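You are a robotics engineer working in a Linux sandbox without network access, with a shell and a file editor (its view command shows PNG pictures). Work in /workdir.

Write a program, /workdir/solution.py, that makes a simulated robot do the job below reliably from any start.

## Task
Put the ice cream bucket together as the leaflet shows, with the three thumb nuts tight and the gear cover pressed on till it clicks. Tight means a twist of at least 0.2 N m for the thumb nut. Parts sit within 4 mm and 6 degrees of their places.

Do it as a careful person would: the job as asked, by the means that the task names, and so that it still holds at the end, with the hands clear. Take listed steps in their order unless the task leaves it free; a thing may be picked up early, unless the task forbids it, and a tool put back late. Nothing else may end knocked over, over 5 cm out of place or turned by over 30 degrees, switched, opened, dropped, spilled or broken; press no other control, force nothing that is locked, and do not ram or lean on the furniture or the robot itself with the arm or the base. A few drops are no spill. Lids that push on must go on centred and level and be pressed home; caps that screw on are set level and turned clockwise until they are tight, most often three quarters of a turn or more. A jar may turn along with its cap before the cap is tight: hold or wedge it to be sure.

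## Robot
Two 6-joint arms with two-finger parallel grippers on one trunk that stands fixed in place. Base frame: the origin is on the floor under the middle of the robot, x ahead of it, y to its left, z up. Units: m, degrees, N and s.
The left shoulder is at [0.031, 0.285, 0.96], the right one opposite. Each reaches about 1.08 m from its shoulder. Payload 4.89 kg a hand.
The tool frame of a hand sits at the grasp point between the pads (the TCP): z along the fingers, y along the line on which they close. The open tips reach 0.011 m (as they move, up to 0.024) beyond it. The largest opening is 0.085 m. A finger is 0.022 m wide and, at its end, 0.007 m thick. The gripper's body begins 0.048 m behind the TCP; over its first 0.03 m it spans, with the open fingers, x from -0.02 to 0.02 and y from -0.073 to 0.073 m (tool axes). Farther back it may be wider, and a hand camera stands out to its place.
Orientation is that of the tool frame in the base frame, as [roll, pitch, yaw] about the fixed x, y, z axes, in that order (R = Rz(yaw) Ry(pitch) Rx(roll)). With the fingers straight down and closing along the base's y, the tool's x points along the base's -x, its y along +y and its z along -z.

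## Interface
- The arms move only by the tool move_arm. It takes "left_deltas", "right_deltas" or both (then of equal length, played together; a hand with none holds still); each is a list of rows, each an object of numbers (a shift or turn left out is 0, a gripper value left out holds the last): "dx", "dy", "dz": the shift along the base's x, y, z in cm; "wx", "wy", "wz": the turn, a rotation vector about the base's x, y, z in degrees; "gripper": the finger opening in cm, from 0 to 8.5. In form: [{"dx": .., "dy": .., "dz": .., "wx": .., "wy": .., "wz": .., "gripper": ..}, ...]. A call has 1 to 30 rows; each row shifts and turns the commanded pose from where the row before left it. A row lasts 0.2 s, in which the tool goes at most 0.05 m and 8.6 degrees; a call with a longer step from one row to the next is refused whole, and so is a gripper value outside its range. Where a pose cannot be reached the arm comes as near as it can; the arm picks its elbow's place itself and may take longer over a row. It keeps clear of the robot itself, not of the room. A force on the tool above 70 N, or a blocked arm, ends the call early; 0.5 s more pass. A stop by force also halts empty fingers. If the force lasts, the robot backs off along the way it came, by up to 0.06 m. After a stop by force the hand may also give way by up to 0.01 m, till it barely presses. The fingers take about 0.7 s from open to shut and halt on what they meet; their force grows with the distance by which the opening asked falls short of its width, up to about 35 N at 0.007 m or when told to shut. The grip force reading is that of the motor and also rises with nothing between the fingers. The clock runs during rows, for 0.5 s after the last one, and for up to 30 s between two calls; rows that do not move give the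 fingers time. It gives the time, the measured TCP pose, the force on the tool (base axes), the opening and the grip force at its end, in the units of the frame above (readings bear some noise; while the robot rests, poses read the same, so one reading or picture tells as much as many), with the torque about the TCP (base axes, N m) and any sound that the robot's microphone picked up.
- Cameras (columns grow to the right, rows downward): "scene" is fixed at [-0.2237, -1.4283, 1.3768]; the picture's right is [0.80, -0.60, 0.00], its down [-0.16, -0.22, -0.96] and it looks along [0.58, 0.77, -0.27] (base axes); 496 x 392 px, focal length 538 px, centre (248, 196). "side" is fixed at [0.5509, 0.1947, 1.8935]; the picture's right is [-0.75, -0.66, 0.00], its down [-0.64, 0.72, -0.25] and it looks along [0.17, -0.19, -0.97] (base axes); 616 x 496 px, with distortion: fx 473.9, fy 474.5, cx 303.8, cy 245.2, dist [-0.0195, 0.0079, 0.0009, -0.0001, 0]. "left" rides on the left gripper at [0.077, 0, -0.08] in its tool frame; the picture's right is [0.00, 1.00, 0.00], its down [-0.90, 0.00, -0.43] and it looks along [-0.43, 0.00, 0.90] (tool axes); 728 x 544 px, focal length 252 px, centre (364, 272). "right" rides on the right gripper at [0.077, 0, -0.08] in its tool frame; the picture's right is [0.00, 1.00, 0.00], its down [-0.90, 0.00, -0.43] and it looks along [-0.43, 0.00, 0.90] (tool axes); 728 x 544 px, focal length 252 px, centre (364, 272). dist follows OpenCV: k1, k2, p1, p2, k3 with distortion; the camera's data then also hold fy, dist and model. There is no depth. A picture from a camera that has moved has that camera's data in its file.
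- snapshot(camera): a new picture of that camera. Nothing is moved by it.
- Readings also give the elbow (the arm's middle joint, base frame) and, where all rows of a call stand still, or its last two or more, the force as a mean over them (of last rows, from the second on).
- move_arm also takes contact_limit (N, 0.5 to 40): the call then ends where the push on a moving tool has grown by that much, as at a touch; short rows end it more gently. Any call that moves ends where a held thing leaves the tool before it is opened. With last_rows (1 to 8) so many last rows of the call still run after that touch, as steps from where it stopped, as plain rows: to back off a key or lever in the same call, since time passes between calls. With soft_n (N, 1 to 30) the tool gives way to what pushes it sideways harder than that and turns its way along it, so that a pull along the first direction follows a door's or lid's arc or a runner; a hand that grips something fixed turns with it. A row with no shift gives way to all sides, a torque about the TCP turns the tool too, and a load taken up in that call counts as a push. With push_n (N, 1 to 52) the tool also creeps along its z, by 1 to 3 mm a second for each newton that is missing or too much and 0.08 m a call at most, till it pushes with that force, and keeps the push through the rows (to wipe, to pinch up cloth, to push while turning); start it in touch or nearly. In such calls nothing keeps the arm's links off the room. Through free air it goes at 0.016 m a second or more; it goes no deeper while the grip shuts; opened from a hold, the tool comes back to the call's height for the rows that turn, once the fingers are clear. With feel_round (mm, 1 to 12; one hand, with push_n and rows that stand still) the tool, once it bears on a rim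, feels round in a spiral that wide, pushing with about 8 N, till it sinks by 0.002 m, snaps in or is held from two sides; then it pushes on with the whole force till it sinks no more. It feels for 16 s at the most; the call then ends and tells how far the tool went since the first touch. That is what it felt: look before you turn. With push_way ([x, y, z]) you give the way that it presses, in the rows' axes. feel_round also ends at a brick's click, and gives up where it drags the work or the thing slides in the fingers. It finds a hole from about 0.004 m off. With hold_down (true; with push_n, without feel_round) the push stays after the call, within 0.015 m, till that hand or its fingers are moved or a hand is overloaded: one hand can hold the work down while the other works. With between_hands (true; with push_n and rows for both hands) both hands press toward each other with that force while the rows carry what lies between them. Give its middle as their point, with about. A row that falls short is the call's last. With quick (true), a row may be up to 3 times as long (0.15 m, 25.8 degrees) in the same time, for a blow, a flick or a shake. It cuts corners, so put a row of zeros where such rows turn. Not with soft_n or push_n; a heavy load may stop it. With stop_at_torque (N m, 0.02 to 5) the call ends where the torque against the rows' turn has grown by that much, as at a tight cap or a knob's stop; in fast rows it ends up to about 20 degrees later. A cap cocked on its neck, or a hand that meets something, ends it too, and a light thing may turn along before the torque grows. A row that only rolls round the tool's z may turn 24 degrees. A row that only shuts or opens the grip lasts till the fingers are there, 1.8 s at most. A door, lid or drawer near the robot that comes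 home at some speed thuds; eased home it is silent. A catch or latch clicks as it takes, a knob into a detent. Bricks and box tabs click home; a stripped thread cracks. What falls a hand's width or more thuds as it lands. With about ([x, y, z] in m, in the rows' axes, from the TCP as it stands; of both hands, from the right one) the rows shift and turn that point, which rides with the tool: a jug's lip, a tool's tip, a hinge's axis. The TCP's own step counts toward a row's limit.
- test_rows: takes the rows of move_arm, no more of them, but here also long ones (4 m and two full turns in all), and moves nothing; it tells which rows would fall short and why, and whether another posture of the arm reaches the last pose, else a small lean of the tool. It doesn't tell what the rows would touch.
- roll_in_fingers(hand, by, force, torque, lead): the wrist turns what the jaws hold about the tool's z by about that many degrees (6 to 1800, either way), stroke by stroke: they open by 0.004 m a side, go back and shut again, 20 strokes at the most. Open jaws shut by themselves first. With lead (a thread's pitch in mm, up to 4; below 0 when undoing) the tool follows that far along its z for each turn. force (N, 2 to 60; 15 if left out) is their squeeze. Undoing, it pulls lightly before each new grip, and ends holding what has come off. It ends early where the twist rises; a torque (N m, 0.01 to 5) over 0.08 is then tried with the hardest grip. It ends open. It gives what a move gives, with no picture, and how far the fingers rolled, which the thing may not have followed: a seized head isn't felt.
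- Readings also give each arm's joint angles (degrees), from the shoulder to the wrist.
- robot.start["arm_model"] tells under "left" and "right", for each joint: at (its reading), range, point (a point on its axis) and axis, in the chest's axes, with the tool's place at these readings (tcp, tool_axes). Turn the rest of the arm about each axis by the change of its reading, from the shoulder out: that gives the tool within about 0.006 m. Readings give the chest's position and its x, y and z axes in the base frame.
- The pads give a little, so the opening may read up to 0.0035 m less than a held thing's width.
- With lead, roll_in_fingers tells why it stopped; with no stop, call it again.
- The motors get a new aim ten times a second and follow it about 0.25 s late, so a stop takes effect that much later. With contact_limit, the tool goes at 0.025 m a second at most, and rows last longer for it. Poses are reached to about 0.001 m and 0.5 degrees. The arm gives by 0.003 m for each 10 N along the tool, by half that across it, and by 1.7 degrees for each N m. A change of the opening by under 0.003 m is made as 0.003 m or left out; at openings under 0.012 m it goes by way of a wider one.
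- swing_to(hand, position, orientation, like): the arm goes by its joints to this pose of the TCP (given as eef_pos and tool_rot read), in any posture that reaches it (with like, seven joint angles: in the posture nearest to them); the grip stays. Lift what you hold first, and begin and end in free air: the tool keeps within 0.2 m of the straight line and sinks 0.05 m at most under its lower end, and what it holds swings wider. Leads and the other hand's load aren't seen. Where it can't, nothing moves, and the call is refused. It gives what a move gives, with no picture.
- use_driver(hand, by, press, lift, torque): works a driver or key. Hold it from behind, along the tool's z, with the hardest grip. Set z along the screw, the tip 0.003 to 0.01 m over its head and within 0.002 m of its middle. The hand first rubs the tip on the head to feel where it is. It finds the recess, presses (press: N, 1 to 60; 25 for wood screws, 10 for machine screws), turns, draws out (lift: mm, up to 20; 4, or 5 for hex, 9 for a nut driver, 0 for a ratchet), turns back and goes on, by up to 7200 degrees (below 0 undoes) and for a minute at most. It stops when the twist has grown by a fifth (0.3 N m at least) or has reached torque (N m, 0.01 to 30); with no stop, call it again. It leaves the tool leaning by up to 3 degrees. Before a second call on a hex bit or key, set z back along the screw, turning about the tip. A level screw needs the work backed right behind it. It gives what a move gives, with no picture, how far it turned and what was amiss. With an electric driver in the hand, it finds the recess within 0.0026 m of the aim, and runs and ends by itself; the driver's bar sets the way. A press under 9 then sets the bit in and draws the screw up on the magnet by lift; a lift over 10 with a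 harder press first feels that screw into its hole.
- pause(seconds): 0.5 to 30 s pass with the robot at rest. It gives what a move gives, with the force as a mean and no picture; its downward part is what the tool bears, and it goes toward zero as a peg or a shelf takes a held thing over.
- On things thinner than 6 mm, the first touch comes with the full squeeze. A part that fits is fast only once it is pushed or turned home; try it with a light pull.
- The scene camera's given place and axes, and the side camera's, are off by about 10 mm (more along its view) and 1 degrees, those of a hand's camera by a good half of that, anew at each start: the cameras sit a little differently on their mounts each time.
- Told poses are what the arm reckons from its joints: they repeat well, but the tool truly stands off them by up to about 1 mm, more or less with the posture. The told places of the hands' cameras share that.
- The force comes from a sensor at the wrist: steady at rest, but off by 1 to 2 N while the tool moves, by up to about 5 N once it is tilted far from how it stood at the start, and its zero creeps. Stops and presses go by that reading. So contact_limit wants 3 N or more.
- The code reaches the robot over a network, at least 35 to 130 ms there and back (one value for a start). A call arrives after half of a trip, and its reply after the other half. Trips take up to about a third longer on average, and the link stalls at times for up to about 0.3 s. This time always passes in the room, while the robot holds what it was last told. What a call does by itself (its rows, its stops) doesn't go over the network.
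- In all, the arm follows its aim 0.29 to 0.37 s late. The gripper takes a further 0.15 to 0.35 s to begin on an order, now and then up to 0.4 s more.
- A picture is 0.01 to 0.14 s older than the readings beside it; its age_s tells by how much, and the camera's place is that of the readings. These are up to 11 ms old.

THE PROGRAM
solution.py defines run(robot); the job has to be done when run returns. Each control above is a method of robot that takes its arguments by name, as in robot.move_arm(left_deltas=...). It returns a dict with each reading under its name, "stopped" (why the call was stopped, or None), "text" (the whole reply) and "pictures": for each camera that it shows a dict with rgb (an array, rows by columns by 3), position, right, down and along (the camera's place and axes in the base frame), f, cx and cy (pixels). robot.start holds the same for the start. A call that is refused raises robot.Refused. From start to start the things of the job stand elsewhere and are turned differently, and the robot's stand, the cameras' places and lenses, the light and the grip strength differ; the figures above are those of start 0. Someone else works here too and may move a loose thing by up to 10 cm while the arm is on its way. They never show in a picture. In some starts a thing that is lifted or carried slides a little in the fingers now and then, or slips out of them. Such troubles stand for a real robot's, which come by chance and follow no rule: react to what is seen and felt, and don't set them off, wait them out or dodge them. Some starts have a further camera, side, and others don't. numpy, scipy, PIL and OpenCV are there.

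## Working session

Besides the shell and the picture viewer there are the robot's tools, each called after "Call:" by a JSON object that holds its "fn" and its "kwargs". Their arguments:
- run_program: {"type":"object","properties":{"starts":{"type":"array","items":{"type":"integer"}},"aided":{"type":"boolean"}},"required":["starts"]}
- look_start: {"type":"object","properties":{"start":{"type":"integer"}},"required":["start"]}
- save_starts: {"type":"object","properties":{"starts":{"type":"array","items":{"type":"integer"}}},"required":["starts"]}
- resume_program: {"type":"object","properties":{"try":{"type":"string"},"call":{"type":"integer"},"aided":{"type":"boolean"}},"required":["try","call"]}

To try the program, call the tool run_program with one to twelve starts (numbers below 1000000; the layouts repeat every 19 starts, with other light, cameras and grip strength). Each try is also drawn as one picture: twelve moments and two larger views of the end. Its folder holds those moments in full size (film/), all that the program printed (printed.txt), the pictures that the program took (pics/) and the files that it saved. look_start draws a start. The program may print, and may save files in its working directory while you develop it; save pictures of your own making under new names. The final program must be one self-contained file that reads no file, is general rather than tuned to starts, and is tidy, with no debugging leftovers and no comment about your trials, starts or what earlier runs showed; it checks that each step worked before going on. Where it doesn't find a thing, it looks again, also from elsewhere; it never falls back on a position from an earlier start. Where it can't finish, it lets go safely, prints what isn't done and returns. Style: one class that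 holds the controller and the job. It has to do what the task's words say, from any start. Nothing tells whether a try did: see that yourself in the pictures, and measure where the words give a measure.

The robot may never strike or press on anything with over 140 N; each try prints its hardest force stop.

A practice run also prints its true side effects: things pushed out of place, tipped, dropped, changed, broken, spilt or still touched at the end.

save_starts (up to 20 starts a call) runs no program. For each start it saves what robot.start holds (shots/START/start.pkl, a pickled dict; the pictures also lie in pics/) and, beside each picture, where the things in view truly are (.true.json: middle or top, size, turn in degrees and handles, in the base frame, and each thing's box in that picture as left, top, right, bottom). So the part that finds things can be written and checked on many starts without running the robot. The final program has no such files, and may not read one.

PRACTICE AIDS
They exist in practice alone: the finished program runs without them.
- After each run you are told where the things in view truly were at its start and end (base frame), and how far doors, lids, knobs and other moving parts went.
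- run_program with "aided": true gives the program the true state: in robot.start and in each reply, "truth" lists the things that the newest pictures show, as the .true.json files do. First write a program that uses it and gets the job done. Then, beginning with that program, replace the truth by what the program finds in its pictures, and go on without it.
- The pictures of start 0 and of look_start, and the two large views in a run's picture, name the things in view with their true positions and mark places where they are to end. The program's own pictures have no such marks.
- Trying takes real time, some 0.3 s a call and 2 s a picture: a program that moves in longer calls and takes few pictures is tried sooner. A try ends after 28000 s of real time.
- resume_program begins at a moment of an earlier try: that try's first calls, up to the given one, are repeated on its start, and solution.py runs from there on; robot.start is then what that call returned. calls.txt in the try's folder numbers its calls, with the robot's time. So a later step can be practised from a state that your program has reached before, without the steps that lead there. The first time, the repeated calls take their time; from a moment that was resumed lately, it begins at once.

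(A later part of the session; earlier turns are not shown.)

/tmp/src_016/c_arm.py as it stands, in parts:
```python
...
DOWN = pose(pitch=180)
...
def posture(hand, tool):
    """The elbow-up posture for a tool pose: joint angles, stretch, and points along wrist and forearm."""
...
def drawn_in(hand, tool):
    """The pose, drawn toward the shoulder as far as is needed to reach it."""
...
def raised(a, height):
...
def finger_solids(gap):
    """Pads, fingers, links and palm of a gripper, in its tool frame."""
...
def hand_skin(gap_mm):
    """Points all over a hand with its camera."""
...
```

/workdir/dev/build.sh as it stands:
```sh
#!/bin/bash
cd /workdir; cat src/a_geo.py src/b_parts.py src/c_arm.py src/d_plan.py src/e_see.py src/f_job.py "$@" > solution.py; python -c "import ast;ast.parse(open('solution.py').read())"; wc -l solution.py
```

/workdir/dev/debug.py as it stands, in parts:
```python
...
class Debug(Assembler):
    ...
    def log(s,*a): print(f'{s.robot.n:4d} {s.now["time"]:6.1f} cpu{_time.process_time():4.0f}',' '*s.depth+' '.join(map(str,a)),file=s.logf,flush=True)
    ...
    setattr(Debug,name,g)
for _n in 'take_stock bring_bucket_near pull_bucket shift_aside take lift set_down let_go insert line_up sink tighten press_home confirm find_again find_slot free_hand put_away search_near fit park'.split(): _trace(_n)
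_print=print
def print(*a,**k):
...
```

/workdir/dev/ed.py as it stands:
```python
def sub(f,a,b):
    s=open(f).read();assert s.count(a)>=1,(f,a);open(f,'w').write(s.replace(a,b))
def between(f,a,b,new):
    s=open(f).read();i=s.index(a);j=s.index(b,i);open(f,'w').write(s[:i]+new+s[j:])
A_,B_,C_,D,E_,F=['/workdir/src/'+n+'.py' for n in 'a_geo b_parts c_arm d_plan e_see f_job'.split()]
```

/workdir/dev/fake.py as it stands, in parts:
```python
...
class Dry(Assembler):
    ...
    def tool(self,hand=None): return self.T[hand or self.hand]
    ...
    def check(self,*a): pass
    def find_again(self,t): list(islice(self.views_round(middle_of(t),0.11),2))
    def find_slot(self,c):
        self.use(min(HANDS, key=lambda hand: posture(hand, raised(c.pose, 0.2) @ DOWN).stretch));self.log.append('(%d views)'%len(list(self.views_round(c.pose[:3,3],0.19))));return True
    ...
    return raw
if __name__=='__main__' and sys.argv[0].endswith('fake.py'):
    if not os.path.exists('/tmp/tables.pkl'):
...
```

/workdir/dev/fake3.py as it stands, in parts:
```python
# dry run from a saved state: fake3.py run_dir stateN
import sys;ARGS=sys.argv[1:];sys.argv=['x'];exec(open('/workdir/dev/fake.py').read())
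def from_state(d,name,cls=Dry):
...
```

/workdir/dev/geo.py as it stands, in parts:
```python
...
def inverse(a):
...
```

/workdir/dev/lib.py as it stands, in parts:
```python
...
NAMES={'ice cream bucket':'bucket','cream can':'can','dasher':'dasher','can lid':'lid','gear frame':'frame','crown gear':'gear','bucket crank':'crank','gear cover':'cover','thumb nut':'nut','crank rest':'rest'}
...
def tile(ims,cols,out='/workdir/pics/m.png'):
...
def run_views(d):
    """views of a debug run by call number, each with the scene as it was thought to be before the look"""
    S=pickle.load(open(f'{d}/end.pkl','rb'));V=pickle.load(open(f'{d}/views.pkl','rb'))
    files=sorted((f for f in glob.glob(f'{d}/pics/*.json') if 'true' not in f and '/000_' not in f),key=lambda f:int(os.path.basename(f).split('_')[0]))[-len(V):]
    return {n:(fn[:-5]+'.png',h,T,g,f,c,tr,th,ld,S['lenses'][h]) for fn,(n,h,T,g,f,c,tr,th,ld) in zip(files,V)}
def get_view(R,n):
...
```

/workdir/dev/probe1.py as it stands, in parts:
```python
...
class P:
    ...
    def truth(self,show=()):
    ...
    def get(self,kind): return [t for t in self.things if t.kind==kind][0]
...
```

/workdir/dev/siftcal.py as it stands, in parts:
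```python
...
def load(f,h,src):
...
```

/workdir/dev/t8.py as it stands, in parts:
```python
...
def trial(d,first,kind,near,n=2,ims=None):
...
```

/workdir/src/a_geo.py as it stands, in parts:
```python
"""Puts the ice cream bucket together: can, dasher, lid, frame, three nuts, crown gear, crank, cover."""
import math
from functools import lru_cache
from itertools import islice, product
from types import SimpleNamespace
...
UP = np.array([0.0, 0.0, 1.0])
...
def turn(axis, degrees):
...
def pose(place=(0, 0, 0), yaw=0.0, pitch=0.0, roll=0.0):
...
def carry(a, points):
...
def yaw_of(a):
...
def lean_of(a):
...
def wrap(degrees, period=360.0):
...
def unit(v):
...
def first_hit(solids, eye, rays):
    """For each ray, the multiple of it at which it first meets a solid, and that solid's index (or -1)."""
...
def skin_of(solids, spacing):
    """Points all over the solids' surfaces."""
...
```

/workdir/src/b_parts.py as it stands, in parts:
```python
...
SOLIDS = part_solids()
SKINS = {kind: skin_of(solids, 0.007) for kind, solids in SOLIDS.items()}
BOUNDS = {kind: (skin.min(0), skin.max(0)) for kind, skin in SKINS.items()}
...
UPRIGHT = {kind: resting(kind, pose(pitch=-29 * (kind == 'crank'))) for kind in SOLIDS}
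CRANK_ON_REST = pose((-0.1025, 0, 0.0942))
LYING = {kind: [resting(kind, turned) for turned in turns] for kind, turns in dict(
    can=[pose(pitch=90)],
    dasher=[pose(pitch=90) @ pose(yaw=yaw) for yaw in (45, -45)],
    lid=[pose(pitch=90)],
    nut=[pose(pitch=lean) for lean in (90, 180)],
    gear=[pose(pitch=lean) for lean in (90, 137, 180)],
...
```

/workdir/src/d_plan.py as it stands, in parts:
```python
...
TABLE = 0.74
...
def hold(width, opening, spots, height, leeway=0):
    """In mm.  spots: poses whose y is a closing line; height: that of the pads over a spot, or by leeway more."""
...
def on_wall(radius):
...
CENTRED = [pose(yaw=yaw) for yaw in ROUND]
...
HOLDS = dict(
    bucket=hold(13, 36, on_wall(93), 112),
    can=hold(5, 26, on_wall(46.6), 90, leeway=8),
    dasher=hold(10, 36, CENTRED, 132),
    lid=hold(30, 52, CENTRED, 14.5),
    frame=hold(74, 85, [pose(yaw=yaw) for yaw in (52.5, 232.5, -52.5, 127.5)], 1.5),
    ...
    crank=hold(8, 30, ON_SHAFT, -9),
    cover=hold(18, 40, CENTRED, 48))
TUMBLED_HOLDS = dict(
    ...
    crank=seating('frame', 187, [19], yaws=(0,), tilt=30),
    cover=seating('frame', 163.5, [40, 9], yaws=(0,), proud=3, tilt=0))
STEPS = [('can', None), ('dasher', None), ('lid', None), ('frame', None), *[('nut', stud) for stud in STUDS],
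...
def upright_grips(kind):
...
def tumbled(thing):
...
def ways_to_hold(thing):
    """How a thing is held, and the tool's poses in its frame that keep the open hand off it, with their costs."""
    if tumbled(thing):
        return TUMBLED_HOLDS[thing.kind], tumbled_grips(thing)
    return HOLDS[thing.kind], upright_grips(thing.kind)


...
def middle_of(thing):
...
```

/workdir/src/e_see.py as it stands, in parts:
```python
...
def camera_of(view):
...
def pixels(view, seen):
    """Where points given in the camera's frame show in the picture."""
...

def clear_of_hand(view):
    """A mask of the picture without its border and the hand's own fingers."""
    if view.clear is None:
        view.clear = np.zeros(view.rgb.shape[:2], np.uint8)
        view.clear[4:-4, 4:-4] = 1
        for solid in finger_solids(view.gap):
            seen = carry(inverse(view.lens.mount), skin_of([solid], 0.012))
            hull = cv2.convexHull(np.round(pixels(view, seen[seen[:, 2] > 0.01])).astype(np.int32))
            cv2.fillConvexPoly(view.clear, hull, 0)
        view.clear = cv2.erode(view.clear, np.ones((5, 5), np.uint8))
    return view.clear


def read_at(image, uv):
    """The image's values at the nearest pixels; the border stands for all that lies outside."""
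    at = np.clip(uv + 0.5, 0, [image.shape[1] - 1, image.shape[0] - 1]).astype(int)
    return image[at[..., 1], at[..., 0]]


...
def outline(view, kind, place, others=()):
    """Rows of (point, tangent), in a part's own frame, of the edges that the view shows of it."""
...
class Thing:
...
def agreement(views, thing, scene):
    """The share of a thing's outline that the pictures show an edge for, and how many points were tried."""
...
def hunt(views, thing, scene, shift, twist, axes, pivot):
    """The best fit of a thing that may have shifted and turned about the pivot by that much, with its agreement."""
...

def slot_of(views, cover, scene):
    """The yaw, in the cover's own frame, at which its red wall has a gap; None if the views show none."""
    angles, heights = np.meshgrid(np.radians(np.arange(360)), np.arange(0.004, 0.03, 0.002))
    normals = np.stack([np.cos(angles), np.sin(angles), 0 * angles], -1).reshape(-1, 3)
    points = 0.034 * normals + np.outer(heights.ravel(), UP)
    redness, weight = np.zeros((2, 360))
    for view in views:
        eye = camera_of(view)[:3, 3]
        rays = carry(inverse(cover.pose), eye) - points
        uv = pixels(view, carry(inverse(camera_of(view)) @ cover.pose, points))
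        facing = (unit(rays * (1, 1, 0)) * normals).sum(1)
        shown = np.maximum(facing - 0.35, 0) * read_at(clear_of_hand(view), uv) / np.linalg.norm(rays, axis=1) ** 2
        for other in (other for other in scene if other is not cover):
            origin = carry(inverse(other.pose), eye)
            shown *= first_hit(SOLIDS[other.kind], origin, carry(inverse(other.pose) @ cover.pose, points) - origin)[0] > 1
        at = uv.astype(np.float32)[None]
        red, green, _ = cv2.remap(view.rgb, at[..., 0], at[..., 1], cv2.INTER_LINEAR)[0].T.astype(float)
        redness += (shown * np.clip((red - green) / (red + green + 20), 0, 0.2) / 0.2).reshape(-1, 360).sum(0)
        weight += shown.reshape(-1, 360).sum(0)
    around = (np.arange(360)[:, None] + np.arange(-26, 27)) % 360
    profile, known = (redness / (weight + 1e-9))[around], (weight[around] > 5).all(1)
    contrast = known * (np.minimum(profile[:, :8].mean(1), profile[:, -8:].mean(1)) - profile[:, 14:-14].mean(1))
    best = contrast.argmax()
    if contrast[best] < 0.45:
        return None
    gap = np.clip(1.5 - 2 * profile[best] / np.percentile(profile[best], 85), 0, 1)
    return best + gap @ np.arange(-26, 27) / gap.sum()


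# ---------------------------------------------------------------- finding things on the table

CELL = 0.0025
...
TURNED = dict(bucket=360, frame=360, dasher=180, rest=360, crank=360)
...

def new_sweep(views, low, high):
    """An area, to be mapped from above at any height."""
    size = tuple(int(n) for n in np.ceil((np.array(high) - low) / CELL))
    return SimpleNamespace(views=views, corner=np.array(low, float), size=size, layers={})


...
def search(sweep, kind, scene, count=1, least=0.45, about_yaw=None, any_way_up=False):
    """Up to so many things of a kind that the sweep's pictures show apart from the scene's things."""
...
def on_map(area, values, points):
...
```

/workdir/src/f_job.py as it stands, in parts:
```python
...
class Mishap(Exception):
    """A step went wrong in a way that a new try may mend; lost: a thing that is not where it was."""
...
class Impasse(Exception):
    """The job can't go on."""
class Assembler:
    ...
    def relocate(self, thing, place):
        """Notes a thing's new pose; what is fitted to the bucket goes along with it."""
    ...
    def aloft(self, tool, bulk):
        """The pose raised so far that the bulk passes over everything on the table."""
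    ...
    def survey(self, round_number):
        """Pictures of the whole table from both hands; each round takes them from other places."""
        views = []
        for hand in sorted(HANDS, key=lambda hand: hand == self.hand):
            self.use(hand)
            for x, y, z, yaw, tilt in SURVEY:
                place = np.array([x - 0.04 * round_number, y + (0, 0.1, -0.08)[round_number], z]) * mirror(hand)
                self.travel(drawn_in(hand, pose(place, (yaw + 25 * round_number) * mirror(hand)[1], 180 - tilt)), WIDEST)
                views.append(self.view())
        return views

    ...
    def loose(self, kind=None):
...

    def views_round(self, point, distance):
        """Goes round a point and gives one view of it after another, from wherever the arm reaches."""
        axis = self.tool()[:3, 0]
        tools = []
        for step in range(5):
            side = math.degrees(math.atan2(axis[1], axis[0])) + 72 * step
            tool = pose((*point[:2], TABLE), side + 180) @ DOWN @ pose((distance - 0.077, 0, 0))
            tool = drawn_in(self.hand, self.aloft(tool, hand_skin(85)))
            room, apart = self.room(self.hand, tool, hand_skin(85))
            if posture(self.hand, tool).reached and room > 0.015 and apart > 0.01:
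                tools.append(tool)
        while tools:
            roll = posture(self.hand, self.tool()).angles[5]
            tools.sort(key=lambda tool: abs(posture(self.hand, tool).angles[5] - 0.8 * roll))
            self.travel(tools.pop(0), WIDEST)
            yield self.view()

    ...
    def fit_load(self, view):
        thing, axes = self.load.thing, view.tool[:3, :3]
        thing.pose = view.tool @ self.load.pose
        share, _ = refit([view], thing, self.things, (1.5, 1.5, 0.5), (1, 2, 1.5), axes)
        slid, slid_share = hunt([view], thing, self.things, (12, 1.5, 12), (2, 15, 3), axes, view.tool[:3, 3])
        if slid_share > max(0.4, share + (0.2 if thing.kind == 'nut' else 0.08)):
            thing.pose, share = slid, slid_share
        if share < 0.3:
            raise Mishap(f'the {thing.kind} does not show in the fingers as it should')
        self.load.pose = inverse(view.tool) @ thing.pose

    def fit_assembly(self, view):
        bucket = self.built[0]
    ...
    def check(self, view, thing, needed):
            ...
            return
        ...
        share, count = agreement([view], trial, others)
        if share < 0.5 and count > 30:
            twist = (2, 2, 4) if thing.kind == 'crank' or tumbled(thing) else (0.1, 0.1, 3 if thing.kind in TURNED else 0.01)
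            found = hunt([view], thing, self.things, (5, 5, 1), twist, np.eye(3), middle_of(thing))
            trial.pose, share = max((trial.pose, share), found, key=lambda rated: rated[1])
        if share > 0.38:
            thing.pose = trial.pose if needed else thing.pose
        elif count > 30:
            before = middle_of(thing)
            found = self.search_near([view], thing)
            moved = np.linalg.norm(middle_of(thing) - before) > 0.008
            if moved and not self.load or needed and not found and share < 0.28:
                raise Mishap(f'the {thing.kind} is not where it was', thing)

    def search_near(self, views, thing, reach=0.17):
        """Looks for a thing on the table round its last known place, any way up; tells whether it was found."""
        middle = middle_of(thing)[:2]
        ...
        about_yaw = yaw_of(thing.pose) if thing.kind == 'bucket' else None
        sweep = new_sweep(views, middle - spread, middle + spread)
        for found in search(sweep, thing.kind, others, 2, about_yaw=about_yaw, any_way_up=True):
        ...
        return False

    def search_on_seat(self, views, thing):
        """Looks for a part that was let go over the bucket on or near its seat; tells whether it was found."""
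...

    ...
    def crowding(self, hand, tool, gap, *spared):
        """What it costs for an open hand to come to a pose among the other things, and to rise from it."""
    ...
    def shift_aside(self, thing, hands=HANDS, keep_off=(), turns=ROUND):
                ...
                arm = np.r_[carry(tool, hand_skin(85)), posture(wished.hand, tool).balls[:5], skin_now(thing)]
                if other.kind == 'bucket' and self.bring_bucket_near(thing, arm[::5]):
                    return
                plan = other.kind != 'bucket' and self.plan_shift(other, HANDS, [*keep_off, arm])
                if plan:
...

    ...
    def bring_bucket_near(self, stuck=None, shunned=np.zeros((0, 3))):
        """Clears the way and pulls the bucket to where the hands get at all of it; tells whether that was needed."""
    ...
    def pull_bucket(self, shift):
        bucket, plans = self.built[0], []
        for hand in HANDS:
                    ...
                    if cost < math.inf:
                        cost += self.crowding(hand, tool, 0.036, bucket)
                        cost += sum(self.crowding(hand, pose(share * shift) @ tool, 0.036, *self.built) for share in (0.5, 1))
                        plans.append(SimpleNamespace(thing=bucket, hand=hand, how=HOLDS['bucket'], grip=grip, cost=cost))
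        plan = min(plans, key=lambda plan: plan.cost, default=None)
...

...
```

```bash
cd /workdir; python - <<'E'
exec(open('dev/ed.py').read())
# cover
between(E_,"def slot_of(","# ---------------------------------------------------------------- finding things",'''def slot_of(views, cover, scene):
    """The yaw, in the cover's own frame, at which its wall looks unlike the band above; None if the views show no slot."""
    normals = np.array([turn(UP, yaw)[:, 0] for yaw in range(360)])
    points = 0.035 * normals + np.array([0.038, 0.036, 0.029, 0.026, 0.023, 0.02])[:, None, None] * UP
    unlike, weight = np.zeros((2, 360))
    for view in views:
        eye = camera_of(view)[:3, 3]
        rays = carry(inverse(cover.pose), eye) - points[-1]
        uv = pixels(view, carry(inverse(camera_of(view)) @ cover.pose, points)).astype(np.float32)
        facing = (unit(rays * (1, 1, 0)) * normals).sum(1)
        shown = np.maximum(facing - 0.25, 0) * read_at(clear_of_hand(view), uv).min(0) / np.linalg.norm(rays, axis=1) ** 2
        for other in (other for other in scene if other is not cover):
            origin = carry(inverse(other.pose), eye)
            shown *= first_hit(SOLIDS[other.kind], origin, carry(inverse(other.pose) @ cover.pose, points[2]) - origin)[0] > 1
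        logs = np.log(cv2.remap(view.rgb, uv[..., 0], uv[..., 1], cv2.INTER_LINEAR) + 12.0)
        unlike += shown * np.clip(np.linalg.norm(logs[2:] - logs[:2].mean(0), axis=2) / 0.3 - 0.4, 0, 1).mean(0)
        weight += shown
    offsets = np.arange(-26, 27)
    around = (np.arange(360)[:, None] + offsets) % 360
    profile, known = (unlike / (weight + 1e-9))[around], (weight[around] > 2).all(1)
    flanks = np.maximum(profile[:, :7].mean(1), profile[:, -7:].mean(1))
    contrast = known * (profile[:, 10:-10].mean(1) - flanks)
    best = contrast.argmax()
    if contrast[best] < 0.5:
        return None
    gap = np.clip(2 * (profile[best] - flanks[best]) / contrast[best] - 0.3, 0, 1)
    return wrap(best + gap @ offsets / gap.sum())


''')
sub(D,"cover=hold(18, 40, CENTRED, 48))","cover=hold(18, 40, CENTRED, 50))")
sub(D,"yaws=(0,), proud=3, tilt=0))","yaws=(0,), proud=1.2, tilt=0))")
sub(D,"bucket=hold(13, 36, on_wall(93), 112)","bucket=hold(13, 30, on_wall(93.5), 121)")
sub(D,"""    return HOLDS[thing.kind], upright_grips(thing.kind)
""","""    grips = upright_grips(thing.kind)
    if thing.kind == 'cover':   # best held with the slot toward the camera
        grips = [(grip, price + min(30, 300 * (1 - math.cos(math.radians(yaw_of(grip)))))) for grip, price in grips]
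    return HOLDS[thing.kind], grips
""")
sub(F,"""        slid, slid_share = hunt([view], thing, self.things, (12, 1.5, 12), (2, 15, 3), axes, view.tool[:3, 3])""",
"""        twist = (9 if thing.kind == 'crank' else 2, 15, 3)
        slid, slid_share = hunt([view], thing, self.things, (12, 1.5, 12), twist, axes, view.tool[:3, 3])""")
sub(F,"""as it should')
        self.load.pose =""","""as it should')
        if thing.kind == 'cover':
            thing.pose = thing.pose @ pose(yaw=slot_of([view], thing, []) or 0)
        self.load.pose =""")
sub(F,"""                        cost += self.crowding(hand, tool, 0.036, bucket)
                        cost += sum(self.crowding(hand, pose(share * shift) @ tool, 0.036, *self.built) for share in (0.5, 1))
                        plans.append(SimpleNamespace(thing=bucket, hand=hand, how=HOLDS['bucket'], grip=grip, cost=cost))""",
"""                        cost += self.crowding(hand, tool, how.opening, bucket)
                        cost += sum(self.crowding(hand, pose(share * shift) @ tool, how.opening, *self.built) for share in (0.5, 1))
                        plans.append(SimpleNamespace(thing=bucket, hand=hand, how=how, grip=grip, cost=cost))""")
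sub(F,"bucket, plans = self.built[0], []","bucket, how, plans = self.built[0], HOLDS['bucket'], []")
sub(F,"""                if other.kind == 'bucket' and self.bring_bucket_near(thing, arm[::5]):
                    return
""","""                with suppress(Impasse):
                    if other.kind == 'bucket' and self.bring_bucket_near(thing, arm[::5]):
                        return
""")
sub(A_,"import math\n","import math\nfrom contextlib import suppress\n")
# check
between(F,"        if share < 0.5 and count > 30:","    def search_near",'''        if share < 0.5 and count > 30:
            twist = (2, 2, 4) if thing.kind == 'crank' or tumbled(thing) else (0.1, 0.1, 3 if thing.kind in TURNED else 0.01)
            for place in [thing.pose] + [thing.pose @ NUT_OVERTURNED] * (thing.kind == 'nut' and needed):
                found = hunt([view], Thing(thing.kind, place), others, (5, 5, 0.5), twist, np.eye(3), middle_of(thing))
                trial.pose, share = max((trial.pose, share), found, key=lambda rated: rated[1])
        before = Thing(thing.kind, thing.pose)
        if share > 0.38:
            thing.pose = trial.pose if needed else thing.pose
        elif count > 30 and not self.search_near([view], thing) and needed and share < 0.28:
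            raise Mishap(f'the {thing.kind} is not where it was', thing)
        moved = np.linalg.norm(middle_of(thing) - middle_of(before)) > 0.008 or thing.pose[:3, 2] @ before.pose[:3, 2] < 0.8
        if moved and not self.load:
            raise Mishap(f'the {thing.kind} does not lie as it did', thing)

''')
sub(B_,"CRANK_ON_REST = pose((-0.1025, 0, 0.0942))\n","CRANK_ON_REST = pose((-0.1025, 0, 0.0942))\nNUT_OVERTURNED = pose(UP * BOUNDS['nut'][1][2], pitch=180)\n")
sub(F,"""        views = []
        for view in self.views_round(middle_of(thing), 0.11):
            views.append(view)
            if len(views) > 1 and""","""        views = [self.view()]
        for view in self.views_round(middle_of(thing), 0.11):
            views.append(view)
            if len(views) > 2 and""")
# masks
between(E_,"def clear_of_hand(view):","def read_at",'''def blot(mask, view, solids, placing):
    """Clears the mask where solids, placed so in the camera's frame, show in the picture."""
    for solid in solids:
        seen = carry(placing, skin_of([solid], 0.012))
        if (seen[:, 2] > 0.01).any():
            cv2.fillConvexPoly(mask, cv2.convexHull(np.round(pixels(view, seen[seen[:, 2] > 0.01])).astype(np.int32)), 0)


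def clear_of_hand(view):
    """A mask of the picture without its border and the hand's own fingers."""
    if view.clear is None:
        view.clear = np.zeros(view.rgb.shape[:2], np.uint8)
        view.clear[4:-4, 4:-4] = 1
        blot(view.clear, view, finger_solids(view.gap), inverse(view.lens.mount))
        view.clear = cv2.erode(view.clear, np.ones((5, 5), np.uint8))
    return view.clear


def clear_of_things(view, things):
    mask = clear_of_hand(view).copy()
    for thing in things:
        blot(mask, view, SOLIDS[thing.kind], inverse(camera_of(view)) @ thing.pose)
    return mask


''')
between(E_,"def new_sweep(","    eye = camera_of(view)[:3, 3]\n    x, y =",'''def new_sweep(views, low, high, known=()):
    """An area, to be mapped from above at any height, from all that the views show beside the known things."""
    size = tuple(int(n) for n in np.ceil((np.array(high) - low) / CELL))
    masks = {id(view): clear_of_things(view, known) for view in views}
    return SimpleNamespace(views=views, masks=masks, corner=np.array(low, float), size=size, layers={})


def from_above(sweep, view, image, height, spread=1.6):
    """The image as a map of a level plane (rows along y), and how well the view shows each cell."""
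    camera = inverse(camera_of(view))
    lens = np.array([[view.focal, 0, view.centre[0]], [0, view.focal, view.centre[1]], [0, 0, 1]])
    matrix = lens @ np.c_[camera[:3, :2] * CELL, carry(camera, (*sweep.corner, height))]
    mapped, clear = (cv2.warpPerspective(source, matrix, sweep.size, flags=cv2.INTER_LINEAR | cv2.WARP_INVERSE_MAP)
                     for source in (image, sweep.masks[id(view)]))
''')
sub(F,"sweep = new_sweep(views, middle - spread, middle + spread)","sweep = new_sweep(views, middle - spread, middle + spread, others)")
E
cat > dev/t9.py <<'E'
# replay search_near on recorded views: t9.py run kind first last [reach]
import sys;ARGS=sys.argv[1:];sys.argv=['x'];exec(open('/workdir/dev/fake.py').read())
def replay(d,kind,a,b,reach=0.17,near=None):
    R=run_views(d);ns=[n for n in R if a<=n<=b];V=[get_view(R,n)[0] for n in ns];th=get_view(R,ns[-1])[1];S=pickle.load(open(f'{d}/end.pkl','rb'))
    c=[t for t in th if t.kind==kind];t=c[-1] if near is None else min(c,key=lambda t:np.linalg.norm(t.pose[:2,3]-near))
    others=[o for o in th if o is not t];m=middle_of(t)[:2];sp=reach+np.ptp(SKINS[kind][:,:2])/2;t0=time.time()
    tr=[x for v in V for x in ((v.truth.get('things') if isinstance(v.truth,dict) else v.truth) or []) if NAMES.get(x['name'])==kind and x['centre'][2]<0.85]
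    print(d,ns,'truth',{(tuple(x['centre']),x['tilt']) for x in tr})
    for f in search(new_sweep(V,m-sp,m+sp,others),kind,others,3,least=0.3,any_way_up=True): print('   ',middle_of(f)*1000,round(lean_of(f.pose)),'%.2f/%d'%agreement(V,f,others),'%.0fs'%(time.time()-t0))
if __name__=='__main__' and ARGS: replay(ARGS[0],ARGS[1],*map(int,ARGS[2:4]),*map(float,ARGS[4:5]))
E
cat > /tmp/a.py <<'E'
import sys;sys.argv=['x'];exec(open('/workdir/dev/t9.py').read())
replay('runs/017_start52','nut',296,299,near=(0.73,0.05))
replay('runs/017_start52','nut',332,362,0.55,near=(0.7,-0.13))
replay('runs/017_start52','nut',258,263,near=(0.6,0.3))
replay('runs/017_start58','nut',303,306,near=(0.75,0.3))
replay('runs/017_start58','nut',361,365,near=(0.676,0.2))
replay('runs/017_start58','nut',431,436,near=(0.676,0.2))
replay('runs/017_start55','nut',234,240,near=(0.7,-0.27))
E
python /tmp/a.py
```

```text
runs/017_start52 [297, 299] truth {((0.717, 0.161, 0.754), 90)}
    [711.86 161.11 753.67] 87 0.45/123 0s
runs/017_start52 [333, 335, 337, 339, 341, 343, 345, 348, 350, 352, 354, 356, 358, 360] truth {((0.707, 0.204, 0.754), 93)}
    [1014.48  386.33  748.2 ] 0 0.33/93 1s
    [1025.69  316.31  748.2 ] 0 0.32/194 1s
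runs/017_start52 [261, 263] truth {((0.59, 0.368, 0.748), 180)}
    [590.   367.43 748.2 ] 179 0.69/152 0s
    [556.87 421.63 753.  ] 90 0.45/115 0s
    [537.51 375.76 753.25] 90 0.37/117 0s
runs/017_start58 [304, 306] truth {((0.62, 0.439, 0.748), 180)}
    [621.3  440.07 747.16] 177 0.52/158 0s
    [663.53 345.14 748.42] 180 0.34/151 0s
runs/017_start58 [361, 363, 365] truth {((0.675, 0.201, 0.748), 180)}
    [675.82 200.15 747.4 ] 178 0.69/256 0s
runs/017_start58 [434, 436] truth {((0.688, 0.128, 0.748), 0)}
    [689.62 127.09 748.2 ] 0 0.85/100 0s
    [562.03 242.7  752.61] 91 0.44/116 0s
    [561.67 274.62 752.91] 90 0.38/116 0s
runs/017_start55 [237, 239] truth {((0.681, -0.274, 0.754), 90)}
    [ 682.15 -273.36  752.73] 90 0.77/114 0s
    [ 667.69 -281.35  753.59] 90 0.30/117 0s
```

```bash
cd /workdir; python - <<'E'
exec(open('dev/ed.py').read())
between(E_,"def blot(","def read_at",'''def blotted(mask, view, clouds, placing):
    """The mask without the hull of each cloud of points, placed so in the camera's frame."""
    mask = mask.copy()
    for seen in (carry(placing, points) for points in clouds):
        if (seen[:, 2] > 0.01).any():
            cv2.fillConvexPoly(mask, cv2.convexHull(np.round(pixels(view, seen[seen[:, 2] > 0.01])).astype(np.int32)), 0)
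    return mask


def clear_of_hand(view):
    """A mask of the picture without its border and the hand's own fingers."""
    if view.clear is None:
        inner = np.pad(np.ones(np.array(view.rgb.shape[:2]) - 8, np.uint8), 4)
        fingers = [skin_of([solid], 0.012) for solid in finger_solids(view.gap)]
        view.clear = cv2.erode(blotted(inner, view, fingers, inverse(view.lens.mount)), np.ones((5, 5), np.uint8))
    return view.clear


''')
sub(E_,"""    masks = {id(view): clear_of_things(view, known) for view in views}
    return SimpleNamespace(views=views, masks=masks,""","""    clouds = [carry(thing.pose, skin_of([solid], 0.012)) for thing in known for solid in SOLIDS[thing.kind]]
    return SimpleNamespace(views=views, clouds=clouds,""")
sub(E_,"""    mapped, clear = (cv2.warpPerspective(source, matrix, sweep.size, flags=cv2.INTER_LINEAR | cv2.WARP_INVERSE_MAP)
                     for source in (image, sweep.masks[id(view)]))
""","""    unhidden = blotted(clear_of_hand(view), view, [points[points[:, 2] > height] for points in sweep.clouds], camera)
    mapped, clear = (cv2.warpPerspective(source, matrix, sweep.size, flags=cv2.INTER_LINEAR | cv2.WARP_INVERSE_MAP)
                     for source in (image, unhidden))
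""")
E
cat > /tmp/a.py <<'E'
import sys;sys.argv=['x'];exec(open('/workdir/dev/t9.py').read())
replay('runs/017_start52','nut',296,299,near=(0.73,0.05))
replay('runs/017_start52','nut',332,360,0.55,near=(0.7,-0.13))
replay('runs/017_start52','nut',362,390,0.55,near=(0.7,-0.13))
replay('runs/017_start52','nut',391,420,0.55,near=(0.7,-0.13))
R=run_views('runs/017_start52');ims=[]
th=get_view(R,360)[1];oth=[t for t in th if not(t.kind=='nut' and t.pose[2,3]<0.8)]
for n in R:
    if 332<n<420:
        v=get_view(R,n)[0];p=np.array([0.707,0.204,0.754]);s=carry(inverse(camera_of(v)),p);uv=pixels(v,s).astype(int)
        x=Thing('nut',pose((0.707,0.204,0.74))@LYING['nut'][0])
        if s[2]>0 and np.linalg.norm(s)<0.5 and len(outline(v,'nut',x.pose,oth))>20:
            im=cv2.getRectSubPix(v.rgb[...,::-1].copy(),(60,60),tuple(map(float,uv)));ims.append(cv2.resize(im,(180,180),interpolation=cv2.INTER_CUBIC));print(n,round(np.linalg.norm(s),2),end='; ')
tile(ims,6)
E
python /tmp/a.py
```

```text
runs/017_start52 [297, 299] truth {((0.717, 0.161, 0.754), 90)}
    [711.86 161.11 753.67] 87 0.45/123 0s
runs/017_start52 [333, 335, 337, 339, 341, 343, 345, 348, 350, 352, 354, 356, 358, 360] truth {((0.707, 0.204, 0.754), 93)}
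    [709.32 205.83 753.09] 92 0.58/218 1s
    [1014.48  386.33  748.2 ] 0 0.33/93 1s
    [1025.69  316.31  748.2 ] 0 0.32/194 1s
runs/017_start52 [363, 365, 367, 369, 371, 373, 375, 378, 380, 382, 384, 386, 388, 390] truth {((0.707, 0.204, 0.754), 93)}
    [1023.7   299.5   753.98] 91 0.37/176 1s
    [1080.68  218.83  748.42] 178 0.35/140 1s
runs/017_start52 [393, 395, 397, 399, 401, 403, 405, 408, 410, 412, 414, 416, 418, 420] truth {((0.707, 0.204, 0.754), 93)}
    [708.64 205.36 753.26] 91 0.65/182 1s
    [1024.45  296.56  753.34] 90 0.45/138 1s
    [1086.8   242.21  748.2 ] 0 0.33/46 1s
333 0.5; 335 0.44; 343 0.44; 345 0.41; 375 0.44; 393 0.5; 395 0.39; 403 0.39; 
```

View /workdir/pics/m.png

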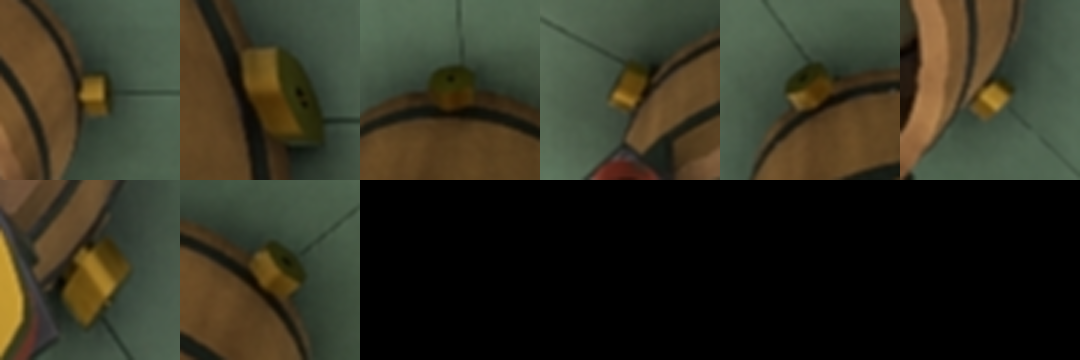

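```bash
cd /workdir; python - <<'E'
exec(open('dev/ed.py').read())
between(F,"    def search_near(","    def search_on_seat",'''    def suspects(self, views, thing, reach, least):
        """The poses on the table, round a thing's last known place, at which the views seem to show it; the likeliest first."""
        middle = middle_of(thing)[:2]
        spread = reach + np.ptp(SKINS[thing.kind][:, :2]) / 2
        others = self.loose() if thing.kind == 'bucket' else [other for other in self.things if other is not thing]
        about_yaw = yaw_of(thing.pose) if thing.kind == 'bucket' else None
        sweep = new_sweep(views, middle - spread, middle + spread, others)
        return [found.pose for found in search(sweep, thing.kind, others, 3, least, about_yaw, any_way_up=True)
                if on_map(self.table, self.table.inside, middle_of(found)) > 0.004 and agreement(views, found, others)[1] > 25]

    def search_near(self, views, thing, reach=0.17):
        """Looks for a thing on the table, any way up; tells whether the views show it beyond doubt."""
        places = self.suspects(views, thing, reach, 0.52 if thing.kind == 'nut' else 0.45)
        if places:
            self.relocate(thing, places[0])
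        return bool(places)

''')
between(F,"    def find_again(","    def find_slot",'''    def search_round(self, views, thing, reach, height=None):
        """Adds one view after another from round a thing's place, till they show it; tells whether they do."""
        for view in self.views_round(middle_of(thing), 0.11, height):
            views.append(view)
            if len(views) > 2 and (self.search_on_seat(views, thing) or self.search_near(views, thing, reach)):
                return True
        return False

    def find_again(self, thing):
        """Finds a thing anew, first round where it was, then on the whole table, with a close look at all that is like it."""
        last, first_views = thing.pose, [self.view()]
        if self.search_round(first_views, thing, 0.17):
            return
        for views in chain([first_views], map(self.survey, range(3))):
            for place in self.suspects(views, thing, 0.55, 0.33):
                self.relocate(thing, place)
                if self.search_round([], thing, 0.02, 0.07 + np.ptp(SKINS[thing.kind], axis=0).max()):
                    return
                self.relocate(thing, last)
        raise Impasse(f'the {thing.kind} is lost')

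''')
between(F,"    def views_round(","        while tools:",'''    def views_round(self, point, distance, height=None):
        """Goes round a point and gives one view of it after another: from that low where there is room, else from aloft."""
        def clear(tool):
            room, apart = self.room(self.hand, tool, hand_skin(85))
            return posture(self.hand, tool).reached and room > 0.015 and apart > 0.01

        tools = []
        for step in range(5):
            lowest = pose((*point[:2], TABLE), yaw_of(self.tool()) + 180 + 72 * step) @ DOWN @ pose((distance - 0.077, 0, 0))
            tried = [raised(lowest, height or 0)] * bool(height) + [self.aloft(lowest, hand_skin(85))]
            tools += islice(filter(clear, (drawn_in(self.hand, tool) for tool in tried)), 1)
''')
sub(A_,"from itertools import islice, product","from itertools import chain, islice, product")
sub('dev/debug.py',"search_near fit park","search_near search_round fit park")
E
dev/build.sh dev/debug.py; python dev/fake3.py runs/017_start53 state6; python dev/fake.py 20 22 23 | cut -c1-300; cd /tmp/smoke; python s.py | tail -8
```

```text
1836 solution.py
9s bucket:l0/63 pull(0.02 0.04)->(0.76 0.10) nut:l0/45 nut:l0/38 gear:l0/44 crank:l0/47 (5 views) cover:r0/79 >(0.73 -0.10) (5 views) cover:l0/43
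20 9s rows 1720 nut:l0/38 >(0.68 0.25) bucket:r0/30 pull(-0.10 0.04)->(0.69 -0.02) can:r30/80 >(0.87 -0.15) can:r0/36 dasher:r0/33 lid:r0/29 frame:l0/33 nut:l0/33 nut:l0/31 nut:l0/32 gear:l0/36 crank:r0/31 (5 views) cover:r0/48
22 7s rows 1671 bucket:r0/29 pull(-0.06 0.02)->(0.72 -0.08) can:r30/73 >(0.92 -0.25) can:r0/36 dasher:r30/81 >(0.90 -0.20) dasher:r0/34 lid:r0/30 frame:l0/37 nut:l0/35 nut:l0/27 nut:r0/35 gear:l0/39 crank:r29/38 (4 views) cover:r0/36
23 10s rows 1982 nut:l0/39 >(0.73 0.18) nut:l0/42 >(0.73 0.43) nut:r10/58 >(0.80 -0.35) bucket:r0/32 pull(-0.12 -0.08)->(0.73 -0.05) can:r50/115 >(0.80 -0.35) can:r0/34 dasher:r0/38 lid:r0/29 frame:l0/33 nut:r0/31 nut:r0/37 nut:l0/31 gear:l0/38 crank:r0/31 (5 views) cover:r0/33
  14    0.0 cpu  23  FOUND nut [662.9 263.9 740. ] 0 
  14    0.0 cpu  23  FOUND nut [645.1 469.7 740. ] 0 
  14    0.0 cpu  23  FOUND nut [776.7 255.2 740. ] 0 
  14    0.0 cpu  23  FOUND crank [ 739.1 -243.3  833.3] -100 
  14    0.0 cpu  23  MOUNT left [-4.8  1.  11.9] [ 0.6  0.2 -0.6]
  14    0.0 cpu  23  MOUNT right [-3.9 -0.8  6. ] [-0.7 -0.1  0. ]

['end.pkl', 'log.txt', 'views.pkl', 's.py', 'out.txt']
```

```bash
cd /workdir; ls; wc -l src/*.py solution.py; cat dev/build.sh; ls runs | tail -5
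```

```text
dev
pics
runs
shots
solution.py
src
start0
   189 src/a_geo.py
    74 src/b_parts.py
    95 src/c_arm.py
   164 src/d_plan.py
   430 src/e_see.py
   796 src/f_job.py
  1836 solution.py
  3584 total
#!/bin/bash
cd /workdir; cat src/a_geo.py src/b_parts.py src/c_arm.py src/d_plan.py src/e_see.py src/f_job.py "$@" > solution.py; python -c "import ast;ast.parse(open('solution.py').read())"; wc -l solution.py
017_start55
017_start56
017_start57
017_start58
017_start59
```

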